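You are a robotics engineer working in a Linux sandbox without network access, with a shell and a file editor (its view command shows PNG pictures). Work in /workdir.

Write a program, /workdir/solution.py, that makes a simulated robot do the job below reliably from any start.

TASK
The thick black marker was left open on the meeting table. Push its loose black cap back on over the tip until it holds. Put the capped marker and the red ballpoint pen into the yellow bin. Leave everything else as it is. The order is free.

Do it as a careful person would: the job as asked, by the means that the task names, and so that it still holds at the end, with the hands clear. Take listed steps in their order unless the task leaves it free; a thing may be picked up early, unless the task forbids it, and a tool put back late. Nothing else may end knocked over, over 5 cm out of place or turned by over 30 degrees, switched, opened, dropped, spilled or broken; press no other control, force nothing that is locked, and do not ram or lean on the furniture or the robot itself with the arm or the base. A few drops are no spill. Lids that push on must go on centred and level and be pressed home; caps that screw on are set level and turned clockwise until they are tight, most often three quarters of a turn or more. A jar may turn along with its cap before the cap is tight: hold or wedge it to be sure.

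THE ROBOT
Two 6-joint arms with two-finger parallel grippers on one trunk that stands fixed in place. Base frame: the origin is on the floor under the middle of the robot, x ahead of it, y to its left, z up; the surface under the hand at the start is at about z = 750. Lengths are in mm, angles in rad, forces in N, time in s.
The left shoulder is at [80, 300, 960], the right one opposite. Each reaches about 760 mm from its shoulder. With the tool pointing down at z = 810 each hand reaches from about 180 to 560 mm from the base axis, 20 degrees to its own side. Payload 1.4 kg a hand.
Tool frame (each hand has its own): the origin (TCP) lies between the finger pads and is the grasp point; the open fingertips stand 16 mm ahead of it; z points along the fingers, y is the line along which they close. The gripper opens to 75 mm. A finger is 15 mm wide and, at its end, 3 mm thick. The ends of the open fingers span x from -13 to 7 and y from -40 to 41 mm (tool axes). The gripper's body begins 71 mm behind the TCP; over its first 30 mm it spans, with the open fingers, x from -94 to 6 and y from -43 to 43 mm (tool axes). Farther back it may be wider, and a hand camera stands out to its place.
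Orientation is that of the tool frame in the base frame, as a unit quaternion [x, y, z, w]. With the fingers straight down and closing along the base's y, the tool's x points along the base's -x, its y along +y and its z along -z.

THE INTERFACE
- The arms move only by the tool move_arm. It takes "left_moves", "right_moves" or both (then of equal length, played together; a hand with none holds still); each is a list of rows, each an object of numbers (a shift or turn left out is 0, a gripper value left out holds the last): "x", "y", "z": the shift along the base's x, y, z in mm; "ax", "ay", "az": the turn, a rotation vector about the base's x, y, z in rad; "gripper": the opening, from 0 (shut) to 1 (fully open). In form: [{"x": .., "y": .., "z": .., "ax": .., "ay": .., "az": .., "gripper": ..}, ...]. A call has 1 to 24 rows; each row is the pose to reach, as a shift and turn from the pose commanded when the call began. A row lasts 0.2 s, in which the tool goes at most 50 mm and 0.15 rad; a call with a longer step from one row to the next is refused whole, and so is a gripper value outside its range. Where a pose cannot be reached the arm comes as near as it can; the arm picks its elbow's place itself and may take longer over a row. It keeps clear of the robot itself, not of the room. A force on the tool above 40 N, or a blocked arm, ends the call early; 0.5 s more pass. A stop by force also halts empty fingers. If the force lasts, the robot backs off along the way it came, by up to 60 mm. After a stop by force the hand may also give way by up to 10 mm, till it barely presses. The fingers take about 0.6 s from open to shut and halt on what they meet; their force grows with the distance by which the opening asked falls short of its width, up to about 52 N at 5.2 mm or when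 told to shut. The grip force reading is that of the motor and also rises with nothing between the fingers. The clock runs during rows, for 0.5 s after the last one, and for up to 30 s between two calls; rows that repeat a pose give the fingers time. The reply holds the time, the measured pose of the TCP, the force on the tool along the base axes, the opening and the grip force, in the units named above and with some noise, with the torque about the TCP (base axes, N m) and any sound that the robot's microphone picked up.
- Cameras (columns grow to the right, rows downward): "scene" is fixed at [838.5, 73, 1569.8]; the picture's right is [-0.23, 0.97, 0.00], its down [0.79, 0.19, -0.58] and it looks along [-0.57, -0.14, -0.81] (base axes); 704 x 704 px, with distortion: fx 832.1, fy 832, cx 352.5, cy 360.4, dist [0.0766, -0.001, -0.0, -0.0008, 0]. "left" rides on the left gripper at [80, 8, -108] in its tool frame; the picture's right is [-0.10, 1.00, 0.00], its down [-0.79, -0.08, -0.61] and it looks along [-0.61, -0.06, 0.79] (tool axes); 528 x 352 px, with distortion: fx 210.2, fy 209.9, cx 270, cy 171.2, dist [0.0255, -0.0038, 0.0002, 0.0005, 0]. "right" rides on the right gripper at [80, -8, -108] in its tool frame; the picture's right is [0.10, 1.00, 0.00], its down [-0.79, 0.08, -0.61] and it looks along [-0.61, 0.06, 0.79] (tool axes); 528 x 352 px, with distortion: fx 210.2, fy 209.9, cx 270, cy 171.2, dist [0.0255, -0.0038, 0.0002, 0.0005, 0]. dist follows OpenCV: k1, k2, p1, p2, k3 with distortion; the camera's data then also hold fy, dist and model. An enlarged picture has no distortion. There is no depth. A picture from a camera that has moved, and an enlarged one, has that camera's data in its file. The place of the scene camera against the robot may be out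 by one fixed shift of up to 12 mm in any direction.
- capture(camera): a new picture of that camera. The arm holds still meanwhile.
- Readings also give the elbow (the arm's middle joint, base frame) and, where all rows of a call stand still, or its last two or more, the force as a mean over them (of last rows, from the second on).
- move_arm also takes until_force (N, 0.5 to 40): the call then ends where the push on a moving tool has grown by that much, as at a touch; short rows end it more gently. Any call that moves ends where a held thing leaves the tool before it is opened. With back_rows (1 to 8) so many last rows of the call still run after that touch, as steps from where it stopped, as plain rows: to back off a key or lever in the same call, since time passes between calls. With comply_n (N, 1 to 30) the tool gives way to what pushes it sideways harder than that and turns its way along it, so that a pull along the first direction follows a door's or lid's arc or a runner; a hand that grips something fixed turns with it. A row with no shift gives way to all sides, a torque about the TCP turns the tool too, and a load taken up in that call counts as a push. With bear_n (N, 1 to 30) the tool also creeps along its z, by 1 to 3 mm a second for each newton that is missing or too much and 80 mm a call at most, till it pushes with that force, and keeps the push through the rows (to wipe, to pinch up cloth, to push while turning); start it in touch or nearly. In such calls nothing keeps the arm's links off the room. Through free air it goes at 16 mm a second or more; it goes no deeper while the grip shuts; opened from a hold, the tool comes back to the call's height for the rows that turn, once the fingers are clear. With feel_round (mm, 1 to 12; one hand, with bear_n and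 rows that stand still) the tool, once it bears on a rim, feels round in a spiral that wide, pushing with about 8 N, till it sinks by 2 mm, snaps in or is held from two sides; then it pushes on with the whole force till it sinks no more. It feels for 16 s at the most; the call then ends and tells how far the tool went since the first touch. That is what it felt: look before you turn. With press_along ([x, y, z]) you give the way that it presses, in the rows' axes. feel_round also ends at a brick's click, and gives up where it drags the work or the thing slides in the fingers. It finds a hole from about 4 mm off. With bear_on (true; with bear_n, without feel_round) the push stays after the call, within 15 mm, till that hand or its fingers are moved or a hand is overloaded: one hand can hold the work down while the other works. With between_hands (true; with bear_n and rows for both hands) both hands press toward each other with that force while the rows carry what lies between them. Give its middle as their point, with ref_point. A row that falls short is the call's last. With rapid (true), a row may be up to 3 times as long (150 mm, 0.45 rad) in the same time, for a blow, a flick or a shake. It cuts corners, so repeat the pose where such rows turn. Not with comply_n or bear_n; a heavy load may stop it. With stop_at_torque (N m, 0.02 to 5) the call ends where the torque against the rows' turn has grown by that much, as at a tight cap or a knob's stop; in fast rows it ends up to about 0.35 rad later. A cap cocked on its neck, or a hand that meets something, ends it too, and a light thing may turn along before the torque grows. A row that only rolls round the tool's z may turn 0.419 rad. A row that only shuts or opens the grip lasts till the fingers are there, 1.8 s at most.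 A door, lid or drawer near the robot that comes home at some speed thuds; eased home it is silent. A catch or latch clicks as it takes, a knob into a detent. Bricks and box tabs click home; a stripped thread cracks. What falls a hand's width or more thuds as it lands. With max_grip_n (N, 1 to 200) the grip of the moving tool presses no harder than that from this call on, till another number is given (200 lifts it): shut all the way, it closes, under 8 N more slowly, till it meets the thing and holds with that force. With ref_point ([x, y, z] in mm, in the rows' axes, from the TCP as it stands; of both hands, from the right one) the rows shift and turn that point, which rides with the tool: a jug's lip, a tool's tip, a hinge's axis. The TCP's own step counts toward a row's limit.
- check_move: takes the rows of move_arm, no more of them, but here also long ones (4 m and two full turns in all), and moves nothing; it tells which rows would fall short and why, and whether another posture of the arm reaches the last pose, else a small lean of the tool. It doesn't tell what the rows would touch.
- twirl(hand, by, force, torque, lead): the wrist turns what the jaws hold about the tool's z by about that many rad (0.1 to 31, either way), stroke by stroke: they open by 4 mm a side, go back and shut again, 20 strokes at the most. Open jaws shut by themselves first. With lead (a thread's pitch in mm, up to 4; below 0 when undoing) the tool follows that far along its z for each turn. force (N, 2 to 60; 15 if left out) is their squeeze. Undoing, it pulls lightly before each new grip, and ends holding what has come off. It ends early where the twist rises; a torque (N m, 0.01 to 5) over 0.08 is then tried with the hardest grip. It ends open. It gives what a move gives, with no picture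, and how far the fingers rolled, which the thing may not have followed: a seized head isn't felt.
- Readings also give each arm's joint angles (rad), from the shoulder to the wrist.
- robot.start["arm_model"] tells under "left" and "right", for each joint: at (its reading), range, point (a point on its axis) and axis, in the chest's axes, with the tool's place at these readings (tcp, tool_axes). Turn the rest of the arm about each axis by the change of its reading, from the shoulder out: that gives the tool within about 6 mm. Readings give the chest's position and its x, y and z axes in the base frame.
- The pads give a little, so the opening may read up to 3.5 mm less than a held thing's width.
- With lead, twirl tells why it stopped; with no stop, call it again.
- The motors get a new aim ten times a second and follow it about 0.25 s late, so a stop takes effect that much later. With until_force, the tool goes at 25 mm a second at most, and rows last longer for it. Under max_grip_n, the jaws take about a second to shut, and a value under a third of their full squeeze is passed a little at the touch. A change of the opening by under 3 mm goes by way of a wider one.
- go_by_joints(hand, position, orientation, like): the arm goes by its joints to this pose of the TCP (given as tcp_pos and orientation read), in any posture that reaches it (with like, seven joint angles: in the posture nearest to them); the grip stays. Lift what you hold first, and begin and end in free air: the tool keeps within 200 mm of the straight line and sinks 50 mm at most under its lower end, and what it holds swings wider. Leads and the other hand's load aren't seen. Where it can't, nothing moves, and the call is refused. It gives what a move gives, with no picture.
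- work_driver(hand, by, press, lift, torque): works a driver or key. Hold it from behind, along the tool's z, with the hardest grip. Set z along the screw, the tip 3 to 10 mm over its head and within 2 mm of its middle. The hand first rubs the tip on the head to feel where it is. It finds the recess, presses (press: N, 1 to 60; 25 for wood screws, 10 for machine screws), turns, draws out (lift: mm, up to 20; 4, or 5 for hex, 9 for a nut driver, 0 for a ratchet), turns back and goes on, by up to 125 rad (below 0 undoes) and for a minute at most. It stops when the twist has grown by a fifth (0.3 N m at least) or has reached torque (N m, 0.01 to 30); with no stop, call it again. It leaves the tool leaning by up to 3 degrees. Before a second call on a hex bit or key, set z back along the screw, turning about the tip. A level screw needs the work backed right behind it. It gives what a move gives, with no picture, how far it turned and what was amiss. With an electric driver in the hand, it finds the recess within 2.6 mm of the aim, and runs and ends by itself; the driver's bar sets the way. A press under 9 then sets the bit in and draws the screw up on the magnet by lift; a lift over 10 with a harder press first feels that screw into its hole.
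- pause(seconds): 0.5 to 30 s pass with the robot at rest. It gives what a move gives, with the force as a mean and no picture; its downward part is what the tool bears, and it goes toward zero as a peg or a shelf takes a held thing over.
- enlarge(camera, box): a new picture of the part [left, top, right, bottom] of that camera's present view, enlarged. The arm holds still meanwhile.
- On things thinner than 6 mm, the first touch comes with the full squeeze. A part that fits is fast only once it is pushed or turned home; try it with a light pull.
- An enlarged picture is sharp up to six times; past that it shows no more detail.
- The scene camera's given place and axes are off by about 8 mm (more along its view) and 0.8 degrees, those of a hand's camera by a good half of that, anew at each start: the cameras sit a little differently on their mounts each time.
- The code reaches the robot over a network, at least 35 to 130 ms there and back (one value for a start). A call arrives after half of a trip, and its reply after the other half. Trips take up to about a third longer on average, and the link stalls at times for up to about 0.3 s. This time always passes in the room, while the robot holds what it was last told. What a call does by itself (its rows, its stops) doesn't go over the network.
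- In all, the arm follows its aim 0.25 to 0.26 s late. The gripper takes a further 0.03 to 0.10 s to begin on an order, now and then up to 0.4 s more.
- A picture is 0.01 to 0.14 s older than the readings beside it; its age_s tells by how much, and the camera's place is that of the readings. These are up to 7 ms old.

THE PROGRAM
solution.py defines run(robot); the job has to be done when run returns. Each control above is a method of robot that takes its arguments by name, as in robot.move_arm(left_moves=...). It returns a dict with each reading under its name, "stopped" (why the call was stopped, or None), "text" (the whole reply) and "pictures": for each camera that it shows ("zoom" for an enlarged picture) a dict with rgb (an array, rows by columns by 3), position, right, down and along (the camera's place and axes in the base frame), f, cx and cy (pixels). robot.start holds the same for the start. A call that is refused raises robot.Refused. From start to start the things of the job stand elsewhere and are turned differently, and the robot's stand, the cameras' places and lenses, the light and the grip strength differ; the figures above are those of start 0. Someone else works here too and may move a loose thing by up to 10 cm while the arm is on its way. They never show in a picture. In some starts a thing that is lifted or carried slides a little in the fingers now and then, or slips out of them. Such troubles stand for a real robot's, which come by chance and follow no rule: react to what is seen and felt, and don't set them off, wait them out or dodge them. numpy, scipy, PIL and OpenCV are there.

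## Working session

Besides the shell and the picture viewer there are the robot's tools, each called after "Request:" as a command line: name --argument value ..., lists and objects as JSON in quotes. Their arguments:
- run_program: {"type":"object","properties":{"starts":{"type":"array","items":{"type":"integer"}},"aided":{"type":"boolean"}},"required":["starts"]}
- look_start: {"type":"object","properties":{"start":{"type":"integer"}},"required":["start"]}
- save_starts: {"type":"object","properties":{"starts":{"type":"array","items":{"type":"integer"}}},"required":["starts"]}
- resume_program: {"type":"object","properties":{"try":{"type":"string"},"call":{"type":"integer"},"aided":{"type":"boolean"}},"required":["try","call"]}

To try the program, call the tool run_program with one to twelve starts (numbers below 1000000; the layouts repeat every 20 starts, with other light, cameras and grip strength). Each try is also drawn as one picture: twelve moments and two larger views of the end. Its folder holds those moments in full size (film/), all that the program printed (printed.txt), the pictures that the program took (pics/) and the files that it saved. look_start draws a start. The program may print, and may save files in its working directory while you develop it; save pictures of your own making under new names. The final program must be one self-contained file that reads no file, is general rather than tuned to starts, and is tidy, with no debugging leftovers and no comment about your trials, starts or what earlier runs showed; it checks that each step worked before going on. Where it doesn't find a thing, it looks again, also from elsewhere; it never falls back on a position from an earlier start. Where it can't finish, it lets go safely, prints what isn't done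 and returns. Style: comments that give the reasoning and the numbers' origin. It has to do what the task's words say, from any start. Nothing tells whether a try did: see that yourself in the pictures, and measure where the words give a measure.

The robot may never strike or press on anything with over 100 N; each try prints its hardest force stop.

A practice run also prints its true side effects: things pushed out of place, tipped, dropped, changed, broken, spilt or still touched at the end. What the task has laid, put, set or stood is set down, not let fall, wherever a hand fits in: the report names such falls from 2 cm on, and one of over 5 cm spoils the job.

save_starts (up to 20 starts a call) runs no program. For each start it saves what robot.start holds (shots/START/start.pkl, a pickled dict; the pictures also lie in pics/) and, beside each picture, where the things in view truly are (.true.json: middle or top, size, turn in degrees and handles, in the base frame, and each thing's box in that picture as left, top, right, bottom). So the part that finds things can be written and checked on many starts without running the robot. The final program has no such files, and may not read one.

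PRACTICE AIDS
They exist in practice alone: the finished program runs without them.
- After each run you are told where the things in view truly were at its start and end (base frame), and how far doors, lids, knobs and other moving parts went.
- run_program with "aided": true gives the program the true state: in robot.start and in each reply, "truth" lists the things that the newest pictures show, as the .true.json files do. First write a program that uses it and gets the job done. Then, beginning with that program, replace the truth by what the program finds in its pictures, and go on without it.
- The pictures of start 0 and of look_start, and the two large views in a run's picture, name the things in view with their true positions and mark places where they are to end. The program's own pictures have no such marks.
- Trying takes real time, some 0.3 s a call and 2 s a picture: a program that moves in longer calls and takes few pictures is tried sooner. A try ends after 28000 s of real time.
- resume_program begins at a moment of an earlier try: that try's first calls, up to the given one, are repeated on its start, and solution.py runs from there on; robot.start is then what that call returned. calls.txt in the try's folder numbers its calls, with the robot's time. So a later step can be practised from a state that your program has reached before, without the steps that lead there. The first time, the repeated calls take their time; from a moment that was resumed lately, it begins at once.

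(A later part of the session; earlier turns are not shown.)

```bash
cd /workdir && cat src/40_arms.py src/50_rig.py
```

```text
# ---------------------------------------------------------------- the arms and the room round them

MOVING_JOINTS = [0, 1, 3, 4, 5, 6]  # the third of the seven readings is a stand-in
# Friction makes each joint trail its order. This is how far (rad) it stays behind after turning back,
# fitted to some thousand moves; at the shoulder it amounts to 11 mm.
BACKLASH = np.array([0.006, 0.022, 0.016, 0.014, 0.010, 0.010])
SIDE = {"left": 1, "right": -1}
PLATE = box((-40, 178), (-420, 420), (825, 893))  # what the arms stand on, measured in the scene pictures
COLUMN = box((-35, 75), (-45, 45), (893, 1700))


class Arm:
    """Kinematics from the given arm model: a swivel, three parallel hinges, a side hinge and a roll."""

    def __init__(self, model, chest):
        self.at = np.array(model["at"])[MOVING_JOINTS]
        self.range = np.array(model["range"])[MOVING_JOINTS]
        self.axes = unit(np.array(model["axis"])[MOVING_JOINTS])
        self.points = np.array(model["point"])[MOVING_JOINTS] + chest
        self.tool = Pose(np.array(model["tcp"]) + chest,
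                         Rotation.from_matrix(np.array(model["tool_axes"]).T).as_matrix())
        # The last two axes meet in the wrist.
        self.wrist = self.points[5] + self.axes[5] * ((self.points[4] - self.points[5]) @ self.axes[5])

    def forward(self, joints):
        pose = Pose()
        for axis, point, angle in zip(self.axes, self.points, np.moveaxis(joints - self.at, -1, 0)):
            pose = pose * Pose().turned(turn_about(axis, angle), point)
        return pose * self.tool

    def solve(self, tool):
        """For tool poses: the joints, how far (rad) they stay from their limits, and balls that cover the arm."""
        swivel_axis, hinge, _, _, side_axis, roll_axis = self.axes
        foot, shoulder, elbow, knuckle, housing, _ = self.points
        wrist = tool(self.tool.inverse()(self.wrist))
        swivel = angle_about(swivel_axis, self.wrist - foot, wrist - foot)
        back = turn_about(swivel_axis, -swivel)
        rest = back @ tool.R @ self.tool.R.T
        pointing = rotate(rest, roll_axis)
        zero = np.arctan2(hinge @ roll_axis, hinge @ np.cross(side_axis, roll_axis))
        way = np.sign(np.cos(zero))
        side = way * (np.arcsin(np.clip(pointing @ hinge, -1, 1)) - np.arcsin(hinge @ roll_axis))
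        side_turn = turn_about(side_axis, side)
        pitch = angle_about(hinge, rotate(side_turn, roll_axis), pointing)
        pitch_turn = turn_about(hinge, pitch)
        roll = angle_about(roll_axis, side_axis, rotate((pitch_turn @ side_turn).swapaxes(-1, -2) @ rest, side_axis))
        goal = foot + rotate(back, wrist - foot) - rotate(pitch_turn, self.wrist - knuckle) - shoulder
        upper, fore = elbow - shoulder, knuckle - elbow
        a, b, c = np.linalg.norm(upper), np.linalg.norm(fore), np.linalg.norm(goal, axis=-1)
        bend = np.arccos(np.clip((c * c - a * a - b * b) / (2 * a * b), -1, 1)) - angle_about(hinge, upper, fore)
        lift = angle_about(hinge, upper + rotate(turn_about(hinge, bend), fore), goal)
        joints = self.at + wrap(np.stack([swivel, lift, bend, pitch - lift - bend, side, roll], -1))
        spare = np.minimum(joints - self.range[:, 0], self.range[:, 1] - joints).min(-1)
        spare = np.minimum(spare, (a + b - c) / 100)  # near full stretch, count 10 mm of reach as 0.1 rad
        elbow_now = shoulder + rotate(turn_about(hinge, lift), upper)
        centres = [shoulder + 0 * goal, (shoulder + elbow_now) / 2]
        centres += [elbow_now + share * (shoulder + goal - elbow_now) for share in (0, 0.25, 0.5, 0.75, 1)]
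        centres.append(shoulder + goal + rotate(pitch_turn, housing - knuckle))
        centres = np.stack(centres, -2) - foot
        return joints, spare, foot + centres @ back


ARM_RADII = np.array([60, 50, 55, 45, 45, 45, 50, 44.0])


def hand_balls(hand, gap):
    """Balls (x, y, z, radius; tool axes) that cover a hand. The first eight are the fingertips."""
    tips = [[x, y, z, 1.5] for x, y, z in ((5, 1.5, 14.5), (-9, 1.5, 14.5), (2, 3, 0), (-17, 2, 0))]
    finger = [[0, 5, -15, 5], [-28, 3, -15, 3], [0, 11, -30, 6], [-40, 3, -28, 4], [0, 18, -45, 7],
              [-58, 4, -42, 4], [0, 25, -62, 7], [-30, 12, -45, 6], [-88, 7, -62, 6], [-45, 18, -62, 7]]
    balls = [[x, side * (y + gap / 2), z, r] for x, y, z, r in tips + finger for side in (-1, 1)]
    balls += [[x, y, -81, 10] for x in np.linspace(-84, -4, 5) for y in np.linspace(-33, 33, 4)
              if abs(x + 44) > 30 or abs(y) > 30]
    balls += [[x, y, z, 3] for x in (-91, 3) for y in (-40, 40) for z in (-74, -88)]
    balls += [[-44, 0, z, 31] for z in (-105, -125, -145, -165)] + [[-88, 0, -112, 18]]
    camera = CAMERA_AT[hand] + [7, 0, -9]  # a cube of 22 mm on a boom
    balls += [[*camera, 18]] + [[*(camera + share * ([-20, 0, -125] - camera)), 7] for share in np.arange(2, 9) / 9]
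    return np.array(balls, float)


def thing_balls(shape):
    xs = np.linspace(shape.ends[0] + 5, shape.ends[1] - 5, 7)
    return np.column_stack([xs, 0 * xs, 0 * xs, 0 * xs + shape.radius])


def box_distance(points, corners):
    return np.linalg.norm(np.maximum(np.maximum(corners.min(0) - points, points - corners.max(0)), 0), axis=-1)


def bin_distance(points, bin_pose, enter):
    """Distance to the bin, which counts as solid unless the hand is to enter it. Overhangs reach the table."""
    x, y, z = np.moveaxis((points - bin_pose.p) @ bin_pose.R, -1, 0)
    top = np.maximum(z - 110, 0.81 * (x - 79) + 0.58 * (z - 110))  # the sides slope down to the low front
    gaps = np.stack([np.maximum(-120 - x, x - 120), np.abs(y) - 80, top])
    outside = np.linalg.norm(np.maximum(gaps, 0), axis=0) + np.minimum(gaps.max(0), 0)
    if not enter:
        return outside
    front = np.where(z < 58, 0.9 * (84 + 0.47 * np.maximum(z, 0) - x), np.hypot(111 - x, z - 58) * np.sign(111 - x))
    return np.maximum(outside, np.minimum(np.minimum(x + 101, 72 - np.abs(y)), front))


def in_bin(point, bin_pose):
    x, y, _ = bin_pose.inverse()(point)
    return -103 < x < 110 and abs(y) < 75


def hand_over(heading, lean=0.0, tip=0.0):
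    """Tool axes with the camera's side toward heading. Lean swings the fingers that way, tip swings them sideways."""
    down = np.diag([1.0, -1.0, -1.0])
    return turn_about(Z, heading) @ turn_about(X, tip) @ turn_about(Y, -np.asarray(lean)) @ down


# ---------------------------------------------------------------- moving and looking

OPEN = 75.0  # the gripper's full opening
STRIDE, SWING = 30.0, 0.1  # the longest shift and turn in a row
CARRY = 45.0  # nothing loose on the table, but the bin, is higher than the standing cap
AMPLE = 25.0  # clearance (mm) that covers the errors of a hand's reading and of what it has seen
ENOUGH = 8.0  # the least clearance that a hand is sent into, once its own camera has seen the place


class Setback(Exception):
    """A step has not worked; the job takes stock and tries again."""


Route = collections.namedtuple("Route", "cost way room rise draw bulge")


class Item:
    def __init__(self, name, shape):
        self.name, self.shape = name, shape
        self.pose = None  # where it was last seen or let go
        self.regrasps = 0  # how often it has been laid down to get a better hold
        self.failed = []  # the ways in which taking it up has not worked


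class Hand:
    def __init__(self, name, start):
        self.name = name
        self.arm = Arm(start["arm_model"][name], np.array(start["chest position"]))
        self.item = None  # what it holds
        self.grasp = None  # the pose of that in tool axes
        self.trail = np.zeros(6)  # how far each joint's order is ahead of it
        self.tilt = np.eye(3)  # the turn from the hand's true bearing to its reading, as last seen
        self.read(start)
        self.home = self.pose
        mount = Rotation.from_matrix(np.array(CAMERA_AXES[name]).T).as_matrix()
        self.mount = Pose(CAMERA_AT[name], mount)
        fingers = fit_camera_shift(View(start["pictures"][name], self.mount, np.zeros(3), 0.0), self.gap)
        if fingers and fingers.score > 0.7:
            self.mount = self.mount.shifted(-fingers.values)

    def read(self, reply):
        orientation = Rotation.from_quat(reply[self.name + "_orientation"]).as_matrix()
        self.pose = Pose(reply[self.name + "_tcp_pos"], orientation)
        self.gap = reply[self.name + "_finger_gap"]

    @property
    def held(self):
        return self.pose * self.grasp

    @property
    def load(self):
        return (self.item.shape, self.grasp) if self.item else None

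    def lead(self, poses):
        """The orders that make the arm follow these poses: a joint that turns back is led by its backlash."""
        joints = self.arm.solve(stack([self.pose] + poses))[0]
        before, orders = self.trail, []
        for pose, was, now in zip(poses, joints, joints[1:]):
            self.trail = np.clip(self.trail + now - was, -BACKLASH / 2, BACKLASH / 2)
            orders.append(pose * self.arm.forward(now).inverse() * self.arm.forward(now + self.trail - before))
        return orders

    def spare(self, tools):
        """How far (rad) the joints stay from their limits, with the hand truly at these poses."""
        return self.arm.solve(tools.turned(self.tilt, tools.p))[1]

    def balls(self, tools, gap, load):
        """Centres and radii of the balls that cover load, hand and arm, and the joints' spare way."""
        balls = hand_balls(self.name, gap)
        if load:
            carried = thing_balls(load[0])
            balls = np.vstack([np.column_stack([load[1](carried[:, :3]), carried[:, 3]]), balls])
        _, spare, arm = self.arm.solve(tools)
        return np.concatenate([tools(balls[:, :3]), arm], -2), np.r_[balls[:, 3], ARM_RADII], spare


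def line(a, b, step):
    """Poses from a to b. A row may go 50 mm and 0.15 rad, of which the backlash may take a third."""
    distance, angle = a.off(b)
    count = int(max(1, np.ceil(distance / min(step, STRIDE)), np.ceil(angle / SWING)))
    return [a.toward(b, k / count) for k in range(1, count + 1)]


def row(start, pose):
    values = np.r_[pose.p - start.p, turn_vector(pose.R @ start.R.T)]
    return dict(zip(("x", "y", "z", "ax", "ay", "az"), values.tolist()))


class Rig:
    """The robot, with what is known of the room round it."""

    def __init__(self, robot):
        self.robot = robot
        self.hands = [Hand(name, robot.start) for name in ("left", "right")]
        self.lenses = robot.start["pictures"]
        scene = self.lenses["scene"]
        self.scene = Pose(scene["position"], np.column_stack([scene[k] for k in ("right", "down", "along")]))
        self.bin = None
        self.heard = ""
        self.random = np.random.default_rng(0)  # so that a second try at something is not the same as the first

    def other(self, hand):
        return self.hands[hand is self.hands[0]]

    def note(self, reply):
        self.heard += "".join(text for text in reply["text"].splitlines() if text.startswith("heard"))
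        for hand in self.hands:
            hand.read(reply)

    def move(self, hand, rows, **options):
        """Play rows, and check that they ran to their end and that all that was held still is."""
        reply = self.robot.move_arm(**{hand.name + "_moves": rows}, **options)
        self.note(reply)
        if reply["stopped"] and any(each.item for each in self.hands):
            self.note(self.robot.pause(seconds=0.5))  # fingers that have lost their load need time to shut
        for each in self.hands:
            if each.item and each.gap < each.item.shape.radius:
                item, each.item.pose, each.item = each.item, each.held, None
                raise Setback(f"the {item.name} slipped out of the {each.name} hand")
        if reply["stopped"]:
            raise Setback(f"the {hand.name} arm was stopped: {reply['stopped']}")

    def send(self, hand, way, step=STRIDE, gap=None):
        """Follow a list of poses. Rows count from the reading, so what the soft arm lags is made up next time."""
        while way:
            poses = [hand.pose]
            for pose in way:
                poses += line(poses[-1], pose, step)
            now, way = poses[1:24], poses[24:]
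            rows = [row(hand.pose, pose) for pose in hand.lead(now if way else now + now[-1:])]  # a row to come to rest
            if gap is not None:
                rows[0]["gripper"] = gap / OPEN
            self.move(hand, rows)
            distance, angle = hand.pose.off(now[-1])
            if distance > 35 or angle > 0.25:  # several times what the soft joints account for
                raise Setback(f"the {hand.name} arm does not get where it is sent")

    def settle(self, hand, goal, within=1.5, step=15.0, tries=3):
        """Go straight to a pose; the joints' friction leaves errors that take a correction or two."""
        for _ in range(tries):
            distance, angle = hand.pose.off(goal)
            if distance < within and angle < within / 80:
                break
            self.send(hand, [goal], step)

    def grip(self, hand, gap):
        self.move(hand, [{"gripper": min(gap / OPEN, 1.0)}] * 2)

    def shut(self, hand):
        """Softly first, so that a round thing settles between the pads rather than shooting out; then firmly."""
        for force in (5, 200):
            self.move(hand, [{"gripper": 0.0}] * 2, max_grip_n=force)

    def room(self, hand, tools, gap, load=None, low=False, other=None):
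        """The least clearance (mm) at poses of the tool; 0.1 rad before a joint's limit counts as 10 mm.

        With low, the hand is at work: it may enter the bin, and fingertips and load may meet the table.
        other is the other hand's (centres, radii), if that is not to be taken as parked.
        """
        centres, radii, spare = hand.balls(tools, gap, load)
        height = centres[..., 2] - TABLE + (15 if low else AMPLE - CARRY)
        if low:
            height[..., :8 + 7 * bool(load)] = np.inf
        gaps = np.minimum(height, box_distance(centres, COLUMN))
        gaps[..., :-8] = np.minimum(gaps, box_distance(centres, PLATE))[..., :-8]  # the arm stands on the plate
        if self.bin:
            gaps = np.minimum(gaps, bin_distance(centres, self.bin, low))
        idle = self.other(hand)
        others, other_radii = idle.balls(idle.home, OPEN, None)[:2] if other is None else other
        if len(others):
            near = box_distance(centres, others) < radii + other_radii.max() + 2 * AMPLE
            gaps[near] = np.minimum(gaps[near], (cdist(centres[near], others) - other_radii).min(1, initial=np.inf))
        return np.minimum((gaps - radii).min(-1), 100 * spare)

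    def travel(self, hand, goal, gap=None):
        """Go through free air: up if need be, over by the joints (so that the wrist turns the right way), down."""
        idle = self.other(hand)
        other = idle.balls(idle.pose, idle.gap, idle.load)[:2]

        def route(rise, draw, bulge=0.0):
            # An arm near full stretch can only rise if it also draws in toward its shoulder.
            top = max(hand.pose.p[2], goal.p[2]) + rise
            a, b = (end.shifted(max(top - end.p[2], 0) * (Z + draw * unit(across(hand.arm.points[0] - end.p, Z))))
                    for end in (hand.pose, goal))
            first, last = hand.arm.solve(stack([a, b]))[0]
            share = np.linspace(0, 1, 60)[:, None]
            over = hand.arm.forward(first + share * (last - first) + 4 * share * (1 - share) * bulge)
            way = stack([hand.pose.toward(a, k / 8) for k in range(8)] + [over[k] for k in range(60)]
                        + [b.toward(goal, k / 8) for k in range(1, 9)])
            room = self.room(hand, way, max(hand.gap, gap or 0), hand.load, other=other)
            length = np.linalg.norm(np.diff(way.p, axis=0), axis=1).sum()
            return Route((np.maximum(AMPLE + 5 - room, 0) ** 2).sum() + 0.8 * length, way, room, rise, draw, bulge)

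        plain = [route(-100, 0)] + [route(rise, draw) for rise in (0, 30, 60, 100, 150) for draw in (0, 0.8)]
        best = min(plain, key=lambda each: each.cost)
        for k in range(150):  # detours: each one strays at random from the best so far
            if best.room.min() >= min(AMPLE - 10, best.room[0] - 2, best.room[-1] - 2):
                break
            stray = self.random.normal(0, (1.0, 0.3)[k % 2], 8)
            best = min(best, route(best.rise + 40 * stray[0], best.draw + 0.5 * stray[1], best.bulge + 0.25 * stray[2:]),
                       key=lambda each: each.cost)
        if best.room.min() < min(0, best.room[0]) - 2:
            raise Setback(f"the {hand.name} hand has no free way")
        way = best.way
        stops = [hand.pose]  # as few as keep to the route
        for k in range(1, len(way.p) - 1):
            distance, angle = stops[-1].off(way[k + 1])
            if distance > STRIDE or angle > SWING:
                stops.append(way[k])
        self.send(hand, stops[1:] + [goal], gap=gap)

    def park(self, hand):
        if hand.pose.off(hand.home)[0] > 20:
            self.travel(hand, hand.home)

    def touch_down(self, hand, goal):
        """Lower the hand till fingertips or load meet the ground, which is expected at goal."""
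        above, pushed = goal.shifted(10 * Z), 0.0
        for _ in range(3):
            before = hand.pose.p[2]
            self.settle(hand, above, within=2.5, step=20.0, tries=1)
            short = hand.pose.p[2] - above.p[2]
            pushed += short
            if short > 10 and before - hand.pose.p[2] < 4:  # no headway, 20 mm over the ground
                self.send(hand, [hand.pose.shifted((pushed + 10) * Z)], 15.0)
                raise Setback(f"the {hand.name} hand meets something on its way down")
        # A stop on force would be fooled by the joints' friction; a bearing push allows for it.
        self.move(hand, [{"z": 0}] * 8, bear_n=3, press_along=[0, 0, -1])

    def look(self, hand=None, at=None, margin=0.0):
        """A picture of a hand's camera, or else the scene's, enlarged round the points at if these are given.

        What the robot itself covers is left out.
        """
        name = hand.name if hand else "scene"
        # The scene camera is given as off by 0.8 degrees, a hand by 2 to 6.
        camera = (hand.pose * hand.mount, hand.pose.p, 0.04) if hand else (self.scene, self.scene.p, 0.01)
        zoom = None if at is None else View(self.lenses[name], *camera).frame(at, margin)
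        if zoom is None:
            view = View(self.robot.capture(camera=name)["pictures"][name], *camera)
        else:
            view = View(self.robot.enlarge(camera=name, box=zoom)["pictures"]["zoom"], *camera)
        if hand:
            view.hide([hand.pose(part) for part in hand_parts(hand.gap)], 1.0)
        return view

    def look_at_table(self, hand=None, at=None, margin=0.0):
        """As look, but with all of the robot and its loads left out."""
        view = self.look(hand, at, margin)
        view.hide([PLATE, COLUMN], 12)
        for each in self.hands:
            if each is not hand:
                view.hide([each.pose(part) for part in hand_parts(each.gap)], 12)
                centres, radii, _ = each.balls(each.pose, each.gap, each.load)
                view.hide_balls(centres, radii + 12)
            elif each.item:
                view.hide([each.held(part) for part in each.item.shape.parts + each.item.shape.blank], 4)
        return view

    def refit_grasp(self, hand, view):
        """See how a thing lies in the fingers; they let it slide and swing only in their own plane."""
        pad = hand.pose(PAD)
        pivot = pad - across(pad - hand.held.p, hand.held.axis)
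        # The wider search must do clearly better: the cap's clip, which its outline lacks, can pass for a swing.
        best, margin = None, 0.15 if hand.item.shape is CAP else 0.05
        for along, aside, swing in ((3, 1.5, 0.03), (24, 8, 0.4)):
            found = fit_in_air(view, hand.item.shape, hand.held, hand.pose.R[:, 1], pivot,
                               (along, 1, aside, swing, 0.02), 1.5)
            if found and found.seen > 0.1 and found.score > (best.score + margin if best else 0.5):
                best = found
            if best and best.score + margin > 0.95:
                break
        if best:
            hand.grasp = hand.pose.inverse() * best.pose
        return best is not None

    def check_grasp(self, hand):
        return self.refit_grasp(hand, self.look(hand, hand.held(np.outer(hand.item.shape.ends, X)), 30))
```

```bash
cd /workdir && cat src/60_plans.py src/70_join.py
```

```text
# ---------------------------------------------------------------- choosing grasps and places

SPREAD = 26.0  # how much wider than a thing the fingers come down on it
LET_GO = 14.0  # and how much wider they open to leave it
NOBODY = np.zeros((0, 3)), np.zeros(0)


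class Option:
    """A way to hold a thing. limit is the clearance that it leaves later on, cost how unwelcome it is (mm)."""

    def __init__(self, hand, grasp, cost, limit=np.inf):
        self.hand, self.grasp, self.cost, self.limit = hand, grasp, cost, limit


def lying_grasp(shape, at, backward, lean):
    """A lying thing in tool axes, when the fingertips stand on the ground astride its place at."""
    R = hand_over(np.pi * backward, lean)
    return Pose(((at - R[0] @ PAD), 0, -(TIP_CORNERS @ R[2]).min() - shape.radius), R).inverse()


def standing_grasp(lean, roll):
    """The standing cap in tool axes: the pads cover its upper half, and 18 mm at its mouth stay in view."""
    return pose_along((PAD[0], 0, 13.5), (np.sin(lean), 0, np.cos(lean)), Y) * Pose(R=turn(roll * X))


def any_options(item, hands):
    if is_standing(item.pose):
        # Leaning gives the hand's own camera a side view of what comes up to the cap's mouth.
        return [Option(hand, standing_grasp(rad(lean), roll), abs(lean - 20) / 5)
                for hand in hands for lean in (0, 10, 20, 30) for roll in np.arange(24) * np.pi / 12]
    return [Option(hand, lying_grasp(item.shape, share * item.shape.ends[1], backward, rad(lean)),
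                   abs(lean) / 10 + 8 * abs(share))
            for hand in hands for share in (0, -0.3, 0.3, -0.6, 0.6) for backward in (0, 1)
            for lean in (0, 15, 28, -15, -28)]


def joining_options(item, hand):
    """Grasps that leave nib or mouth free, on the side of the hand's camera and within its view."""
    if is_standing(item.pose):
        return any_options(item, [hand])
    at = -5 if item.shape is CAP else SHOULDER - 19
    return [Option(hand, lying_grasp(item.shape, at, 0, rad(lean)), abs(lean - 22) / 3) for lean in (10, 16, 22, 28)]


def binning_options(rig, item, others):
    """Grasps with the clearance that each leaves in the bin. Held near its end, a thing adds to the arm's reach."""
    options = []
    stations = (15, 38) if item.shape is PEN else (15, 35, 52)  # beyond 45 mm the pen is a cone
    for hand, at, lean in itertools.product(rig.hands, stations, rad([-35, -25, -15, 0, 15])):
        grasps = [lying_grasp(item.shape, -at, 1, lean)]
        if item.shape is PEN or at < SHOULDER - 10:  # squeezed by its clip, the cap can roll out of the pads
            grasps.append(lying_grasp(item.shape, at, 0, lean))
        limit = place_in_bin(rig, hand, item, grasps[0], others, 6)[1]
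        options += [Option(hand, grasp, (at / 28) ** 2 + abs(lean) * 3, limit) for grasp in grasps]
    least = np.clip(max(each.limit for each in options) - 2, 0, ENOUGH)
    return [each for each in options if each.limit >= least]


def way_out(tools, inside):
    """The shift that takes a hand at work into free air: up from the table, or along itself out of the bin."""
    z = tools.R[..., 2]
    return 135 * z / np.minimum(z[..., 2:], -0.5) if inside else 55 * Z + 0 * z


def work_room(rig, hand, tools, gap, load, inside):
    """The clearance of a hand at work at these poses, and on its way there."""
    tools = Pose(tools.p.reshape(-1, 3), tools.R.reshape(-1, 3, 3))
    out = way_out(tools, inside)
    room = 100 * np.minimum(hand.spare(tools), hand.spare(tools.shifted(out)))
    for share in (0, 0.3, 0.6, 0.85) if inside else (0, 1):
        fair = room > -12  # what is hopeless needs no closer look
        if fair.any():
            there = rig.room(hand, tools[fair].shifted(share * out[fair]), gap, load, low=True)
            room[fair] = np.minimum(room[fair], there)
    return room


def option_room(rig, item, option, poses, inside=False):
    gap = 2 * item.shape.radius + SPREAD
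    return work_room(rig, option.hand, poses * option.grasp.inverse(), gap, None, inside)


def option_merit(item, option, room):
    both = np.minimum(room, option.limit)
    likeness = sum(max(1 - 2 * each.grasp.off(option.grasp)[1], 0) for each in item.failed if each.hand is option.hand)
    # Where there is little clearance, each mm of it counts double.
    return (np.minimum(both, AMPLE) + np.minimum(both, 14) + 0.05 * np.minimum(room, 60) + 20 * (both >= ENOUGH)
            - option.cost - 10 * likeness)


def best_option(rig, item, options):
    """The option that suits the item where it lies, or None if none leaves enough clearance."""
    rooms = [option_room(rig, item, each, item.pose, in_bin(item.pose.p, rig.bin))[0] for each in options]
    fair = [(option_merit(item, each, room) - 0.004 * np.linalg.norm(item.pose.p - each.hand.home.p), each)
            for each, room in zip(options, rooms) if room >= ENOUGH]
    return max(fair, key=lambda each: each[0])[1] if fair else None


def place_in_bin(rig, hand, item, grasp, others, rounds=14):
    """The best pose for a held thing on the bin's floor and the clearance there, by a narrowing random search."""
    shape = item.shape
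    # The first thing goes to one side, so that the second finds room beside it.
    taken = np.vstack([each.pose(thing_balls(each.shape)[:, :3]) for each in others] or [rig.bin([-9, 0, 8])])

    def rate(values):
        x, y, heading, tip, slope = values.T
        R = turn_about(Z, heading) @ turn_about(Y, slope) @ turn_about(X, tip)
        # One end meets the floor first, or, with the hand tipped sideways, one finger.
        fall = np.maximum(70 * np.abs(np.sin(slope)), 11 * np.abs(tip))
        poses = rig.bin * Pose(np.column_stack([x, y, BIN_FLOOR + shape.radius + fall]), R)
        tools = poses * grasp.inverse()
        room = work_room(rig, hand, tools, 2 * shape.radius + LET_GO, (shape, grasp), True)
        apart = cdist(poses(thing_balls(shape)[:, :3]).reshape(-1, 3), taken).reshape(len(x), -1).min(1)
        effort = 0.01 * np.linalg.norm(tools.p - hand.pose.p, axis=1)
        effort += np.linalg.norm(turn_vector(tools.R @ hand.pose.R.T), axis=1)
        merit = np.minimum(room, 20) + 2 * np.minimum(room - ENOUGH, 0) + 0.15 * np.minimum(apart, 30) - effort
        # Coming down by under 20 mm still counts as being set down; more is only for a bin at the limit of reach.
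        return poses, room, merit - 0.3 * fall - np.maximum(fall - 9, 0) - 10 * (fall > 15) - 100 * (fall > 30)

    random = np.random.default_rng(0)
    spread, bounds = np.array([50, 40, np.pi, 0.6, 0.2]), np.array([80, 62, np.inf, 0.9, 0.4])  # within the walls
    values = random.uniform(-1, 1, (400 * rounds, 5)) * spread
    for k in range(rounds):
        best = values[np.argsort(-rate(values)[2])[:25]]
        scatter = random.normal(size=(400, 5)) * np.minimum(spread, [50, 40, 1, 1, 1]) * 0.3 * 0.1 ** (k / rounds)
        values = np.clip(np.vstack([best, np.repeat(best, 16, 0) + scatter]), -bounds, bounds)
    poses, room, merit = rate(values)
    return poses[merit.argmax()], room[merit.argmax()]


def place_on_table(rig, hand, clutter, options):
    """A free place on the table for what a hand holds, from which one of the options can take it."""
    item, standing = hand.item, is_standing(hand.item.pose)
    x, y, heading = lattice(np.arange(290, 470, 30), span(240, 40), np.arange(18) * np.pi / 9).T
    poses = resting(item.shape, x, y, heading, standing)
    body = poses(thing_balls(item.shape)[:, :3])
    free = np.minimum(bin_distance(body, rig.bin, False) - 15, box_distance(body * [1, 1, 0], PLATE * [1, 1, 0]) - 30)
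    free = np.minimum(free, cdist(body.reshape(-1, 3), clutter).min(1, initial=99).reshape(free.shape)).min(1)
    poses, free = poses[free > 20], free[free > 20]
    if not len(free):
        raise Setback(f"there is no free place for the {item.name}")
    tools = poses * hand.grasp.inverse()
    room = work_room(rig, hand, tools, 2 * item.shape.radius + LET_GO, None, False)
    merit = np.minimum(room, AMPLE + 10) + 100 * (room >= ENOUGH) + 0.4 * np.minimum(free, 60)
    if options:  # the thing will not land quite as planned, so ask for some clearance more
        merit += 2 * np.max([option_merit(item, each, option_room(rig, item, each, poses) - 12) for each in options], 0)
    merit -= 0.04 * np.linalg.norm(tools.p - hand.pose.p, axis=1) + rig.random.uniform(0, 3, len(merit))
    return poses[np.argmax(merit - 2 * np.linalg.norm(turn_vector(tools.R @ hand.pose.R.T), axis=1))]


def outlook(rig, place, distance, slant, shunned):
    """The hand and pose from which a place is seen over the fingertips, about slant rad from straight above.

    Glare and shadows change with the camera's place, so it keeps away from where it has just been.
    """
    heading, lean, more = lattice(np.arange(24) * np.pi / 12, rad([-12, 0, 15, 30, 42]), (0, 50, 100, 160)).T
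    R = hand_over(heading, lean)
    tools = Pose(place - rotate(R, np.column_stack([0 * more + 20, 0 * more, distance + more])), R)
    best = []
    for hand in rig.hands:
        sight = (tools * hand.mount).p - place
        room = rig.room(hand, tools, OPEN, hand.load)
        merit = (np.minimum(room, AMPLE + 10) - 25 * np.abs(np.arccos(unit(sight)[:, 2]) - slant) - 0.05 * more
                 - 0.01 * np.linalg.norm(tools.p - hand.home.p, axis=1) - 25 * bool(hand.item)
                 - 2 * np.linalg.norm(turn_vector(R @ hand.pose.R.T), axis=1) + rig.random.uniform(0, 3, len(more)))
        for before in shunned:
            merit -= 10 * (np.linalg.norm(place + sight - before, axis=1) < 90)
        if rig.bin:  # its walls must not stand in the way
            beam = place + np.linspace(0.1, 0.7, 7)[:, None, None] * sight
            merit += 0.4 * np.minimum(bin_distance(beam, rig.bin, True).min(0), 40)
        merit[room < ENOUGH + 7] = -np.inf
        best.append((merit.max(), hand, tools[merit.argmax()]))
    merit, hand, pose = max(best, key=lambda each: each[0])
    return (hand, pose) if merit > -np.inf else None


def stand_off(tool):
    """A hand drawn back along its fingers keeps in view what lay between them."""
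    return tool.shifted(-70 * tool.R[:, 2])


def meeting_pose(rig, holder, capper, shunned):
    """Poses of the two tools in which nib and mouth face each other, 35 mm short of the seat.

    Each camera is exact only across the plane that holds it and its own hand's part, so the two planes
    must be about square to each other. Both cameras need the table behind the black parts.
    """
    x, y, z, heading, slope = lattice((290, 330, 370), span(120, 60), (850, 880, 915, 960),
                                      -SIDE[holder.name] * np.pi / 2 + span(1.2, 0.3), rad([-10, 5, 20, 35, 50])).T
    frames = Pose(np.column_stack([x, y, z]), turn_about(Z, heading) @ turn_about(Y, -slope))
    rolls = Pose(R=turn_about(X, np.arange(18) * np.pi / 9))
    tools, merits, planes = [], [], []
    for hand, seat in ((holder, Pose(-NIB * X)), (capper, Pose(MOUTH * X, turn(np.pi * Z)))):
        around = rolls * seat * hand.grasp.inverse()
        poses = frames[:, None] * around
        sight = unit(frames.p[:, None] - (poses * hand.mount).p)
        behind = frames.p[:, None] + sight * ((z - TABLE)[:, None] / np.maximum(-sight[..., 2], 0.01))[..., None]
        merit = (-0.3 * np.maximum(270 - behind[..., 0], 0) - 40 * np.maximum(sight[..., 2] + 0.6, 0)
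                 - 0.1 * np.maximum(np.linalg.norm(behind - (380, 0, TABLE), axis=-1) - 250, 0))
        spare = hand.arm.solve(poses)[1]
        fair = (spare > 0.15) & (merit > -40)
        room = rig.room(hand, poses[fair], hand.gap, hand.load, other=NOBODY)
        merit[fair] += np.minimum(room, AMPLE + 5) + 10 * np.minimum(spare[fair], 0.6) - 100 * (room < ENOUGH + 7)
        if hand is capper:  # it has to make up for both hands' errors, which takes it up to 50 mm off the plan
            merit[fair] += 0.6 * np.minimum(room, 65)
        tools.append(poses)
        merits.append(np.where(fair, merit, -np.inf))
        planes.append(unit((around * hand.mount).p[:, 1:]))
    askew = np.abs(planes[0] @ planes[1].T)
    merit = merits[0][:, :, None] + merits[1][:, None] - np.where(askew < 0.45, 15 * askew, np.inf)
    merit -= 0.06 * (z - TABLE)[:, None, None]  # what slips should not fall far
    for frame in shunned:
        merit -= 15 * (np.linalg.norm(frames.p + 100 * frames.axis - frame(100 * X), axis=1) < 70)[:, None, None]
    for best in np.argsort(-merit, axis=None)[:300]:
        n, i, j = np.unravel_index(best, merit.shape)
        other = holder.balls(tools[0][n, i], holder.gap, None)[:2]
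        bring = tools[1][n, j]
        way = stack([bring.shifted(-35 * frames.axis[n]), bring, stand_off(bring)])
        if merit[n, i, j] > -100 and rig.room(capper, way, 45.0, other=other).min() > ENOUGH:
            return frames[n], tools[0][n, i], bring
    raise Setback("the hands cannot meet")


# ---------------------------------------------------------------- putting the cap on

SEATED = SHOULDER - NIB  # the gap from nib to mouth, once the cap is home


def point_of(item, pose):
    """The nib or the mouth."""
    return pose(item.shape.ends[1] * X)


class Joining:
    """One hand holds the marker still, the other brings the cap.

    The cap goes on only within about 4 mm and 5 degrees, and the hands' readings are worse than that.
    So the readings serve only to carry on from what the two hands' cameras have seen.
    """

    def __init__(self, rig, holder, capper):
        self.rig, self.holder, self.capper = rig, holder, capper
        self.offset = Pose()  # how the cap lies, as the holder has it, against its own hand's reading
        self.ahead = 0.0  # how far the orders have run ahead of the cap: the soft arms make it a push
        self.blocked = False  # whether the nib has met something at the cap's end

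    @property
    def cap(self):
        return self.capper.held * self.offset

    @property
    def way(self):
        """The direction of the push, as the mean of both readings."""
        return unit(self.capper.held.axis - self.holder.held.axis)

    def errors(self):
        """The gap from nib to mouth, the cap's miss to the side, and the turn that would line it up."""
        marker, cap = self.holder.held, self.cap
        apart = cap(MOUTH * X) - marker(NIB * X)
        return apart @ marker.axis, across(apart, marker.axis), turn_onto(cap.axis, -marker.axis)

    def aim(self, gap):
        now, aside, R = self.errors()
        return self.capper.pose.turned(R, self.capper.held(MOUTH * X)).shifted((now - gap) * self.way - aside)

    def expected(self, hand):
        """The other hand's part, where this hand's camera should see it."""
        return self.cap if hand is self.holder else self.capper.held * self.cap.inverse() * self.holder.held

    def look(self, hand, slack):
        other = self.rig.other(hand).item
        front = self.expected(hand)(np.outer(other.shape.ends[1] - np.array([0, 50]), X))
        view = self.rig.look(hand, np.vstack([hand.pose(PAD), front]), 12 + slack)
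        if self.errors()[0] > 0:
            self.rig.refit_grasp(hand, view)
        view.hide([hand.held(part) for part in hand.item.shape.parts + hand.item.shape.blank], 0.5)
        return view

    def locate(self, hand, view, shape, slack):
        """Find the other hand's part, of this shape, within slack mm.

        Gives the normal of the plane through camera and own part, and the shift and lean for the cap
        that would make things lie as seen.
        """
        other, guess = self.rig.other(hand), self.expected(hand)
        point = point_of(other.item, guess)
        # Black fingers on black plastic leave no outline, and where they lie on it is 3 mm unsure.
        fingers = [other.grasp.inverse()((part[:, None] + box((-3, 3), (-1, 1), (-3, 3))).reshape(-1, 3))
                   for part in hand_parts(other.gap)[:4]]
        shape = Shape(shape.colour, shape.parts, shape.blank + fingers, shape.rings, shape.ends, shape.radius)
        normal, lean = unit(np.cross(hand.held.axis, hand.held.p - view.position)), min(slack, 12) / 90
        found = fit_in_air(view, shape, guess, normal, point, (slack, slack, slack, lean, lean), 1.0 + slack / 10)
        if found is None or found.score < 0.65 or found.seen < 0.15:
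            return None
        shift = (point_of(other.item, found.pose) - point) * (1 if hand is self.holder else -1)
        return normal, shift, found.pose.axis - guess.axis

    def correct(self, shift, lean):
        cap = self.cap
        cap = cap.turned(turn_onto(cap.axis, unit(cap.axis + lean)), cap(MOUTH * X)).shifted(shift)
        self.offset = self.capper.held.inverse() * cap

    def sight(self):
        """A first look from afar, by the capper's camera alone: the readings may be 40 mm out."""
        found = self.locate(self.capper, self.look(self.capper, 46), MARKER_FRONT, 46)
        if found is None:
            raise Setback("the marker is not to be seen from the cap")
        self.correct(found[1], np.zeros(3))

    def measure(self, slack):
        """Look with both cameras. Tells whether each has seen the other hand's part."""
        views = {hand: self.look(hand, slack) for hand in (self.holder, self.capper)}
        normals = []
        # The long marker is the easier to find, and that tells the holder's camera how far off the cap is.
        for hand, shape in ((self.capper, MARKER if slack < 10 else MARKER_FRONT), (self.holder, CAP)):
            found = self.locate(hand, views[hand], shape, slack)
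            if found is None:
                return False
            # Each camera is exact across its plane; the holder's also sees the gap from the side.
            normal, shift, lean = found
            normals.append(normal)
            known = np.array(normals + [self.way])
            wanted = np.zeros((len(known), 2))
            wanted[-2] = normal @ shift, normal @ lean
            if hand is self.holder and self.errors()[0] > 0:
                wanted[-1, 0] = self.way @ shift
            self.correct(*np.linalg.lstsq(known, wanted, rcond=0.1)[0].T)
        return True

    def line_up(self):
        """Close in by steps, till the cap stands 5 mm before the nib, within 1.5 mm and 2 degrees."""
        self.sight()
        self.rig.settle(self.capper, self.aim(18), within=3.0)
        slack, gap, blind = 14.0, 18.0, 0
        for _ in range(9):
            seen = self.measure(slack)
            now, aside, R = self.errors()
            miss, angle = np.linalg.norm(aside), np.linalg.norm(turn_vector(R))
            if seen and now < 8 and miss < 1.5 and angle < rad(2):
                return
            blind += not seen
            if blind > 2:
                raise Setback("the cameras do not make out nib and cap")
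            slack = 5.0 if seen else slack + 9
            gap = 5.0 if seen and (miss < 6 or gap == 5) else 10.0
            self.rig.settle(self.capper, self.aim(gap), within=1.0, step=6.0)
        raise Setback("the cap does not come into line")

    def advance(self, distance):
        before, tool = self.errors()[0], self.capper.pose
        poses = line(tool, tool.shifted(distance * self.way), 3.0)
        self.rig.move(self.capper, [row(tool, pose) for pose in poses + poses[-1:]])
        self.ahead += distance - (before - self.errors()[0])

    def rock(self):
        """Free a cap that has jammed askew: tilt it all round about its mouth, under the push."""
        tool, mouth = self.capper.pose, self.capper.held(MOUTH * X)
        frame = pose_along(mouth, self.way, Z).R
        turns = [turn(frame @ (0, np.cos(a), np.sin(a)) * rad(6)) for a in np.arange(13) * np.pi / 6]
        self.rig.move(self.capper, [row(tool, tool.turned(R, mouth)) for R in turns] + [row(tool, tool)] * 2)

    def push_home(self):
        """Push till the cap snaps on. That takes about 5 N, and the arms give about 1 N for each mm."""
        self.rig.heard = ""
        for gap in (-6, -17):  # the nib's cone is narrower than the mouth, so there is still play to steer in
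            self.rig.settle(self.capper, self.aim(gap), within=2.0, step=4.0, tries=2)
            self.blocked = self.errors()[0] > gap + 6
            if self.blocked:
                raise Setback("the nib does not enter the cap")
        if self.measure(3.0):
            self.rig.send(self.capper, [self.aim(-20)], 3.0)
        while "snap" not in self.rig.heard and self.ahead < 26:
            self.advance(6.0)
        if "snap" not in self.rig.heard:
            self.rock()
        return "snap" in self.rig.heard

    def holds(self):
        """Take the push back and pull lightly: the cap comes off only at about 9 N."""
        self.rig.heard, before = "", self.errors()[0]
        self.advance(-self.ahead - 6)
        # The arms' give shows as 3 to 4 mm in the readings; a loose cap would follow twice as far.
        return "pop" not in self.rig.heard and self.errors()[0] - before < 6

    def withdraw(self, gap):
        self.rig.send(self.capper, [self.capper.pose.shifted(-(gap + max(self.ahead, 0)) * self.way)], 10.0)
```

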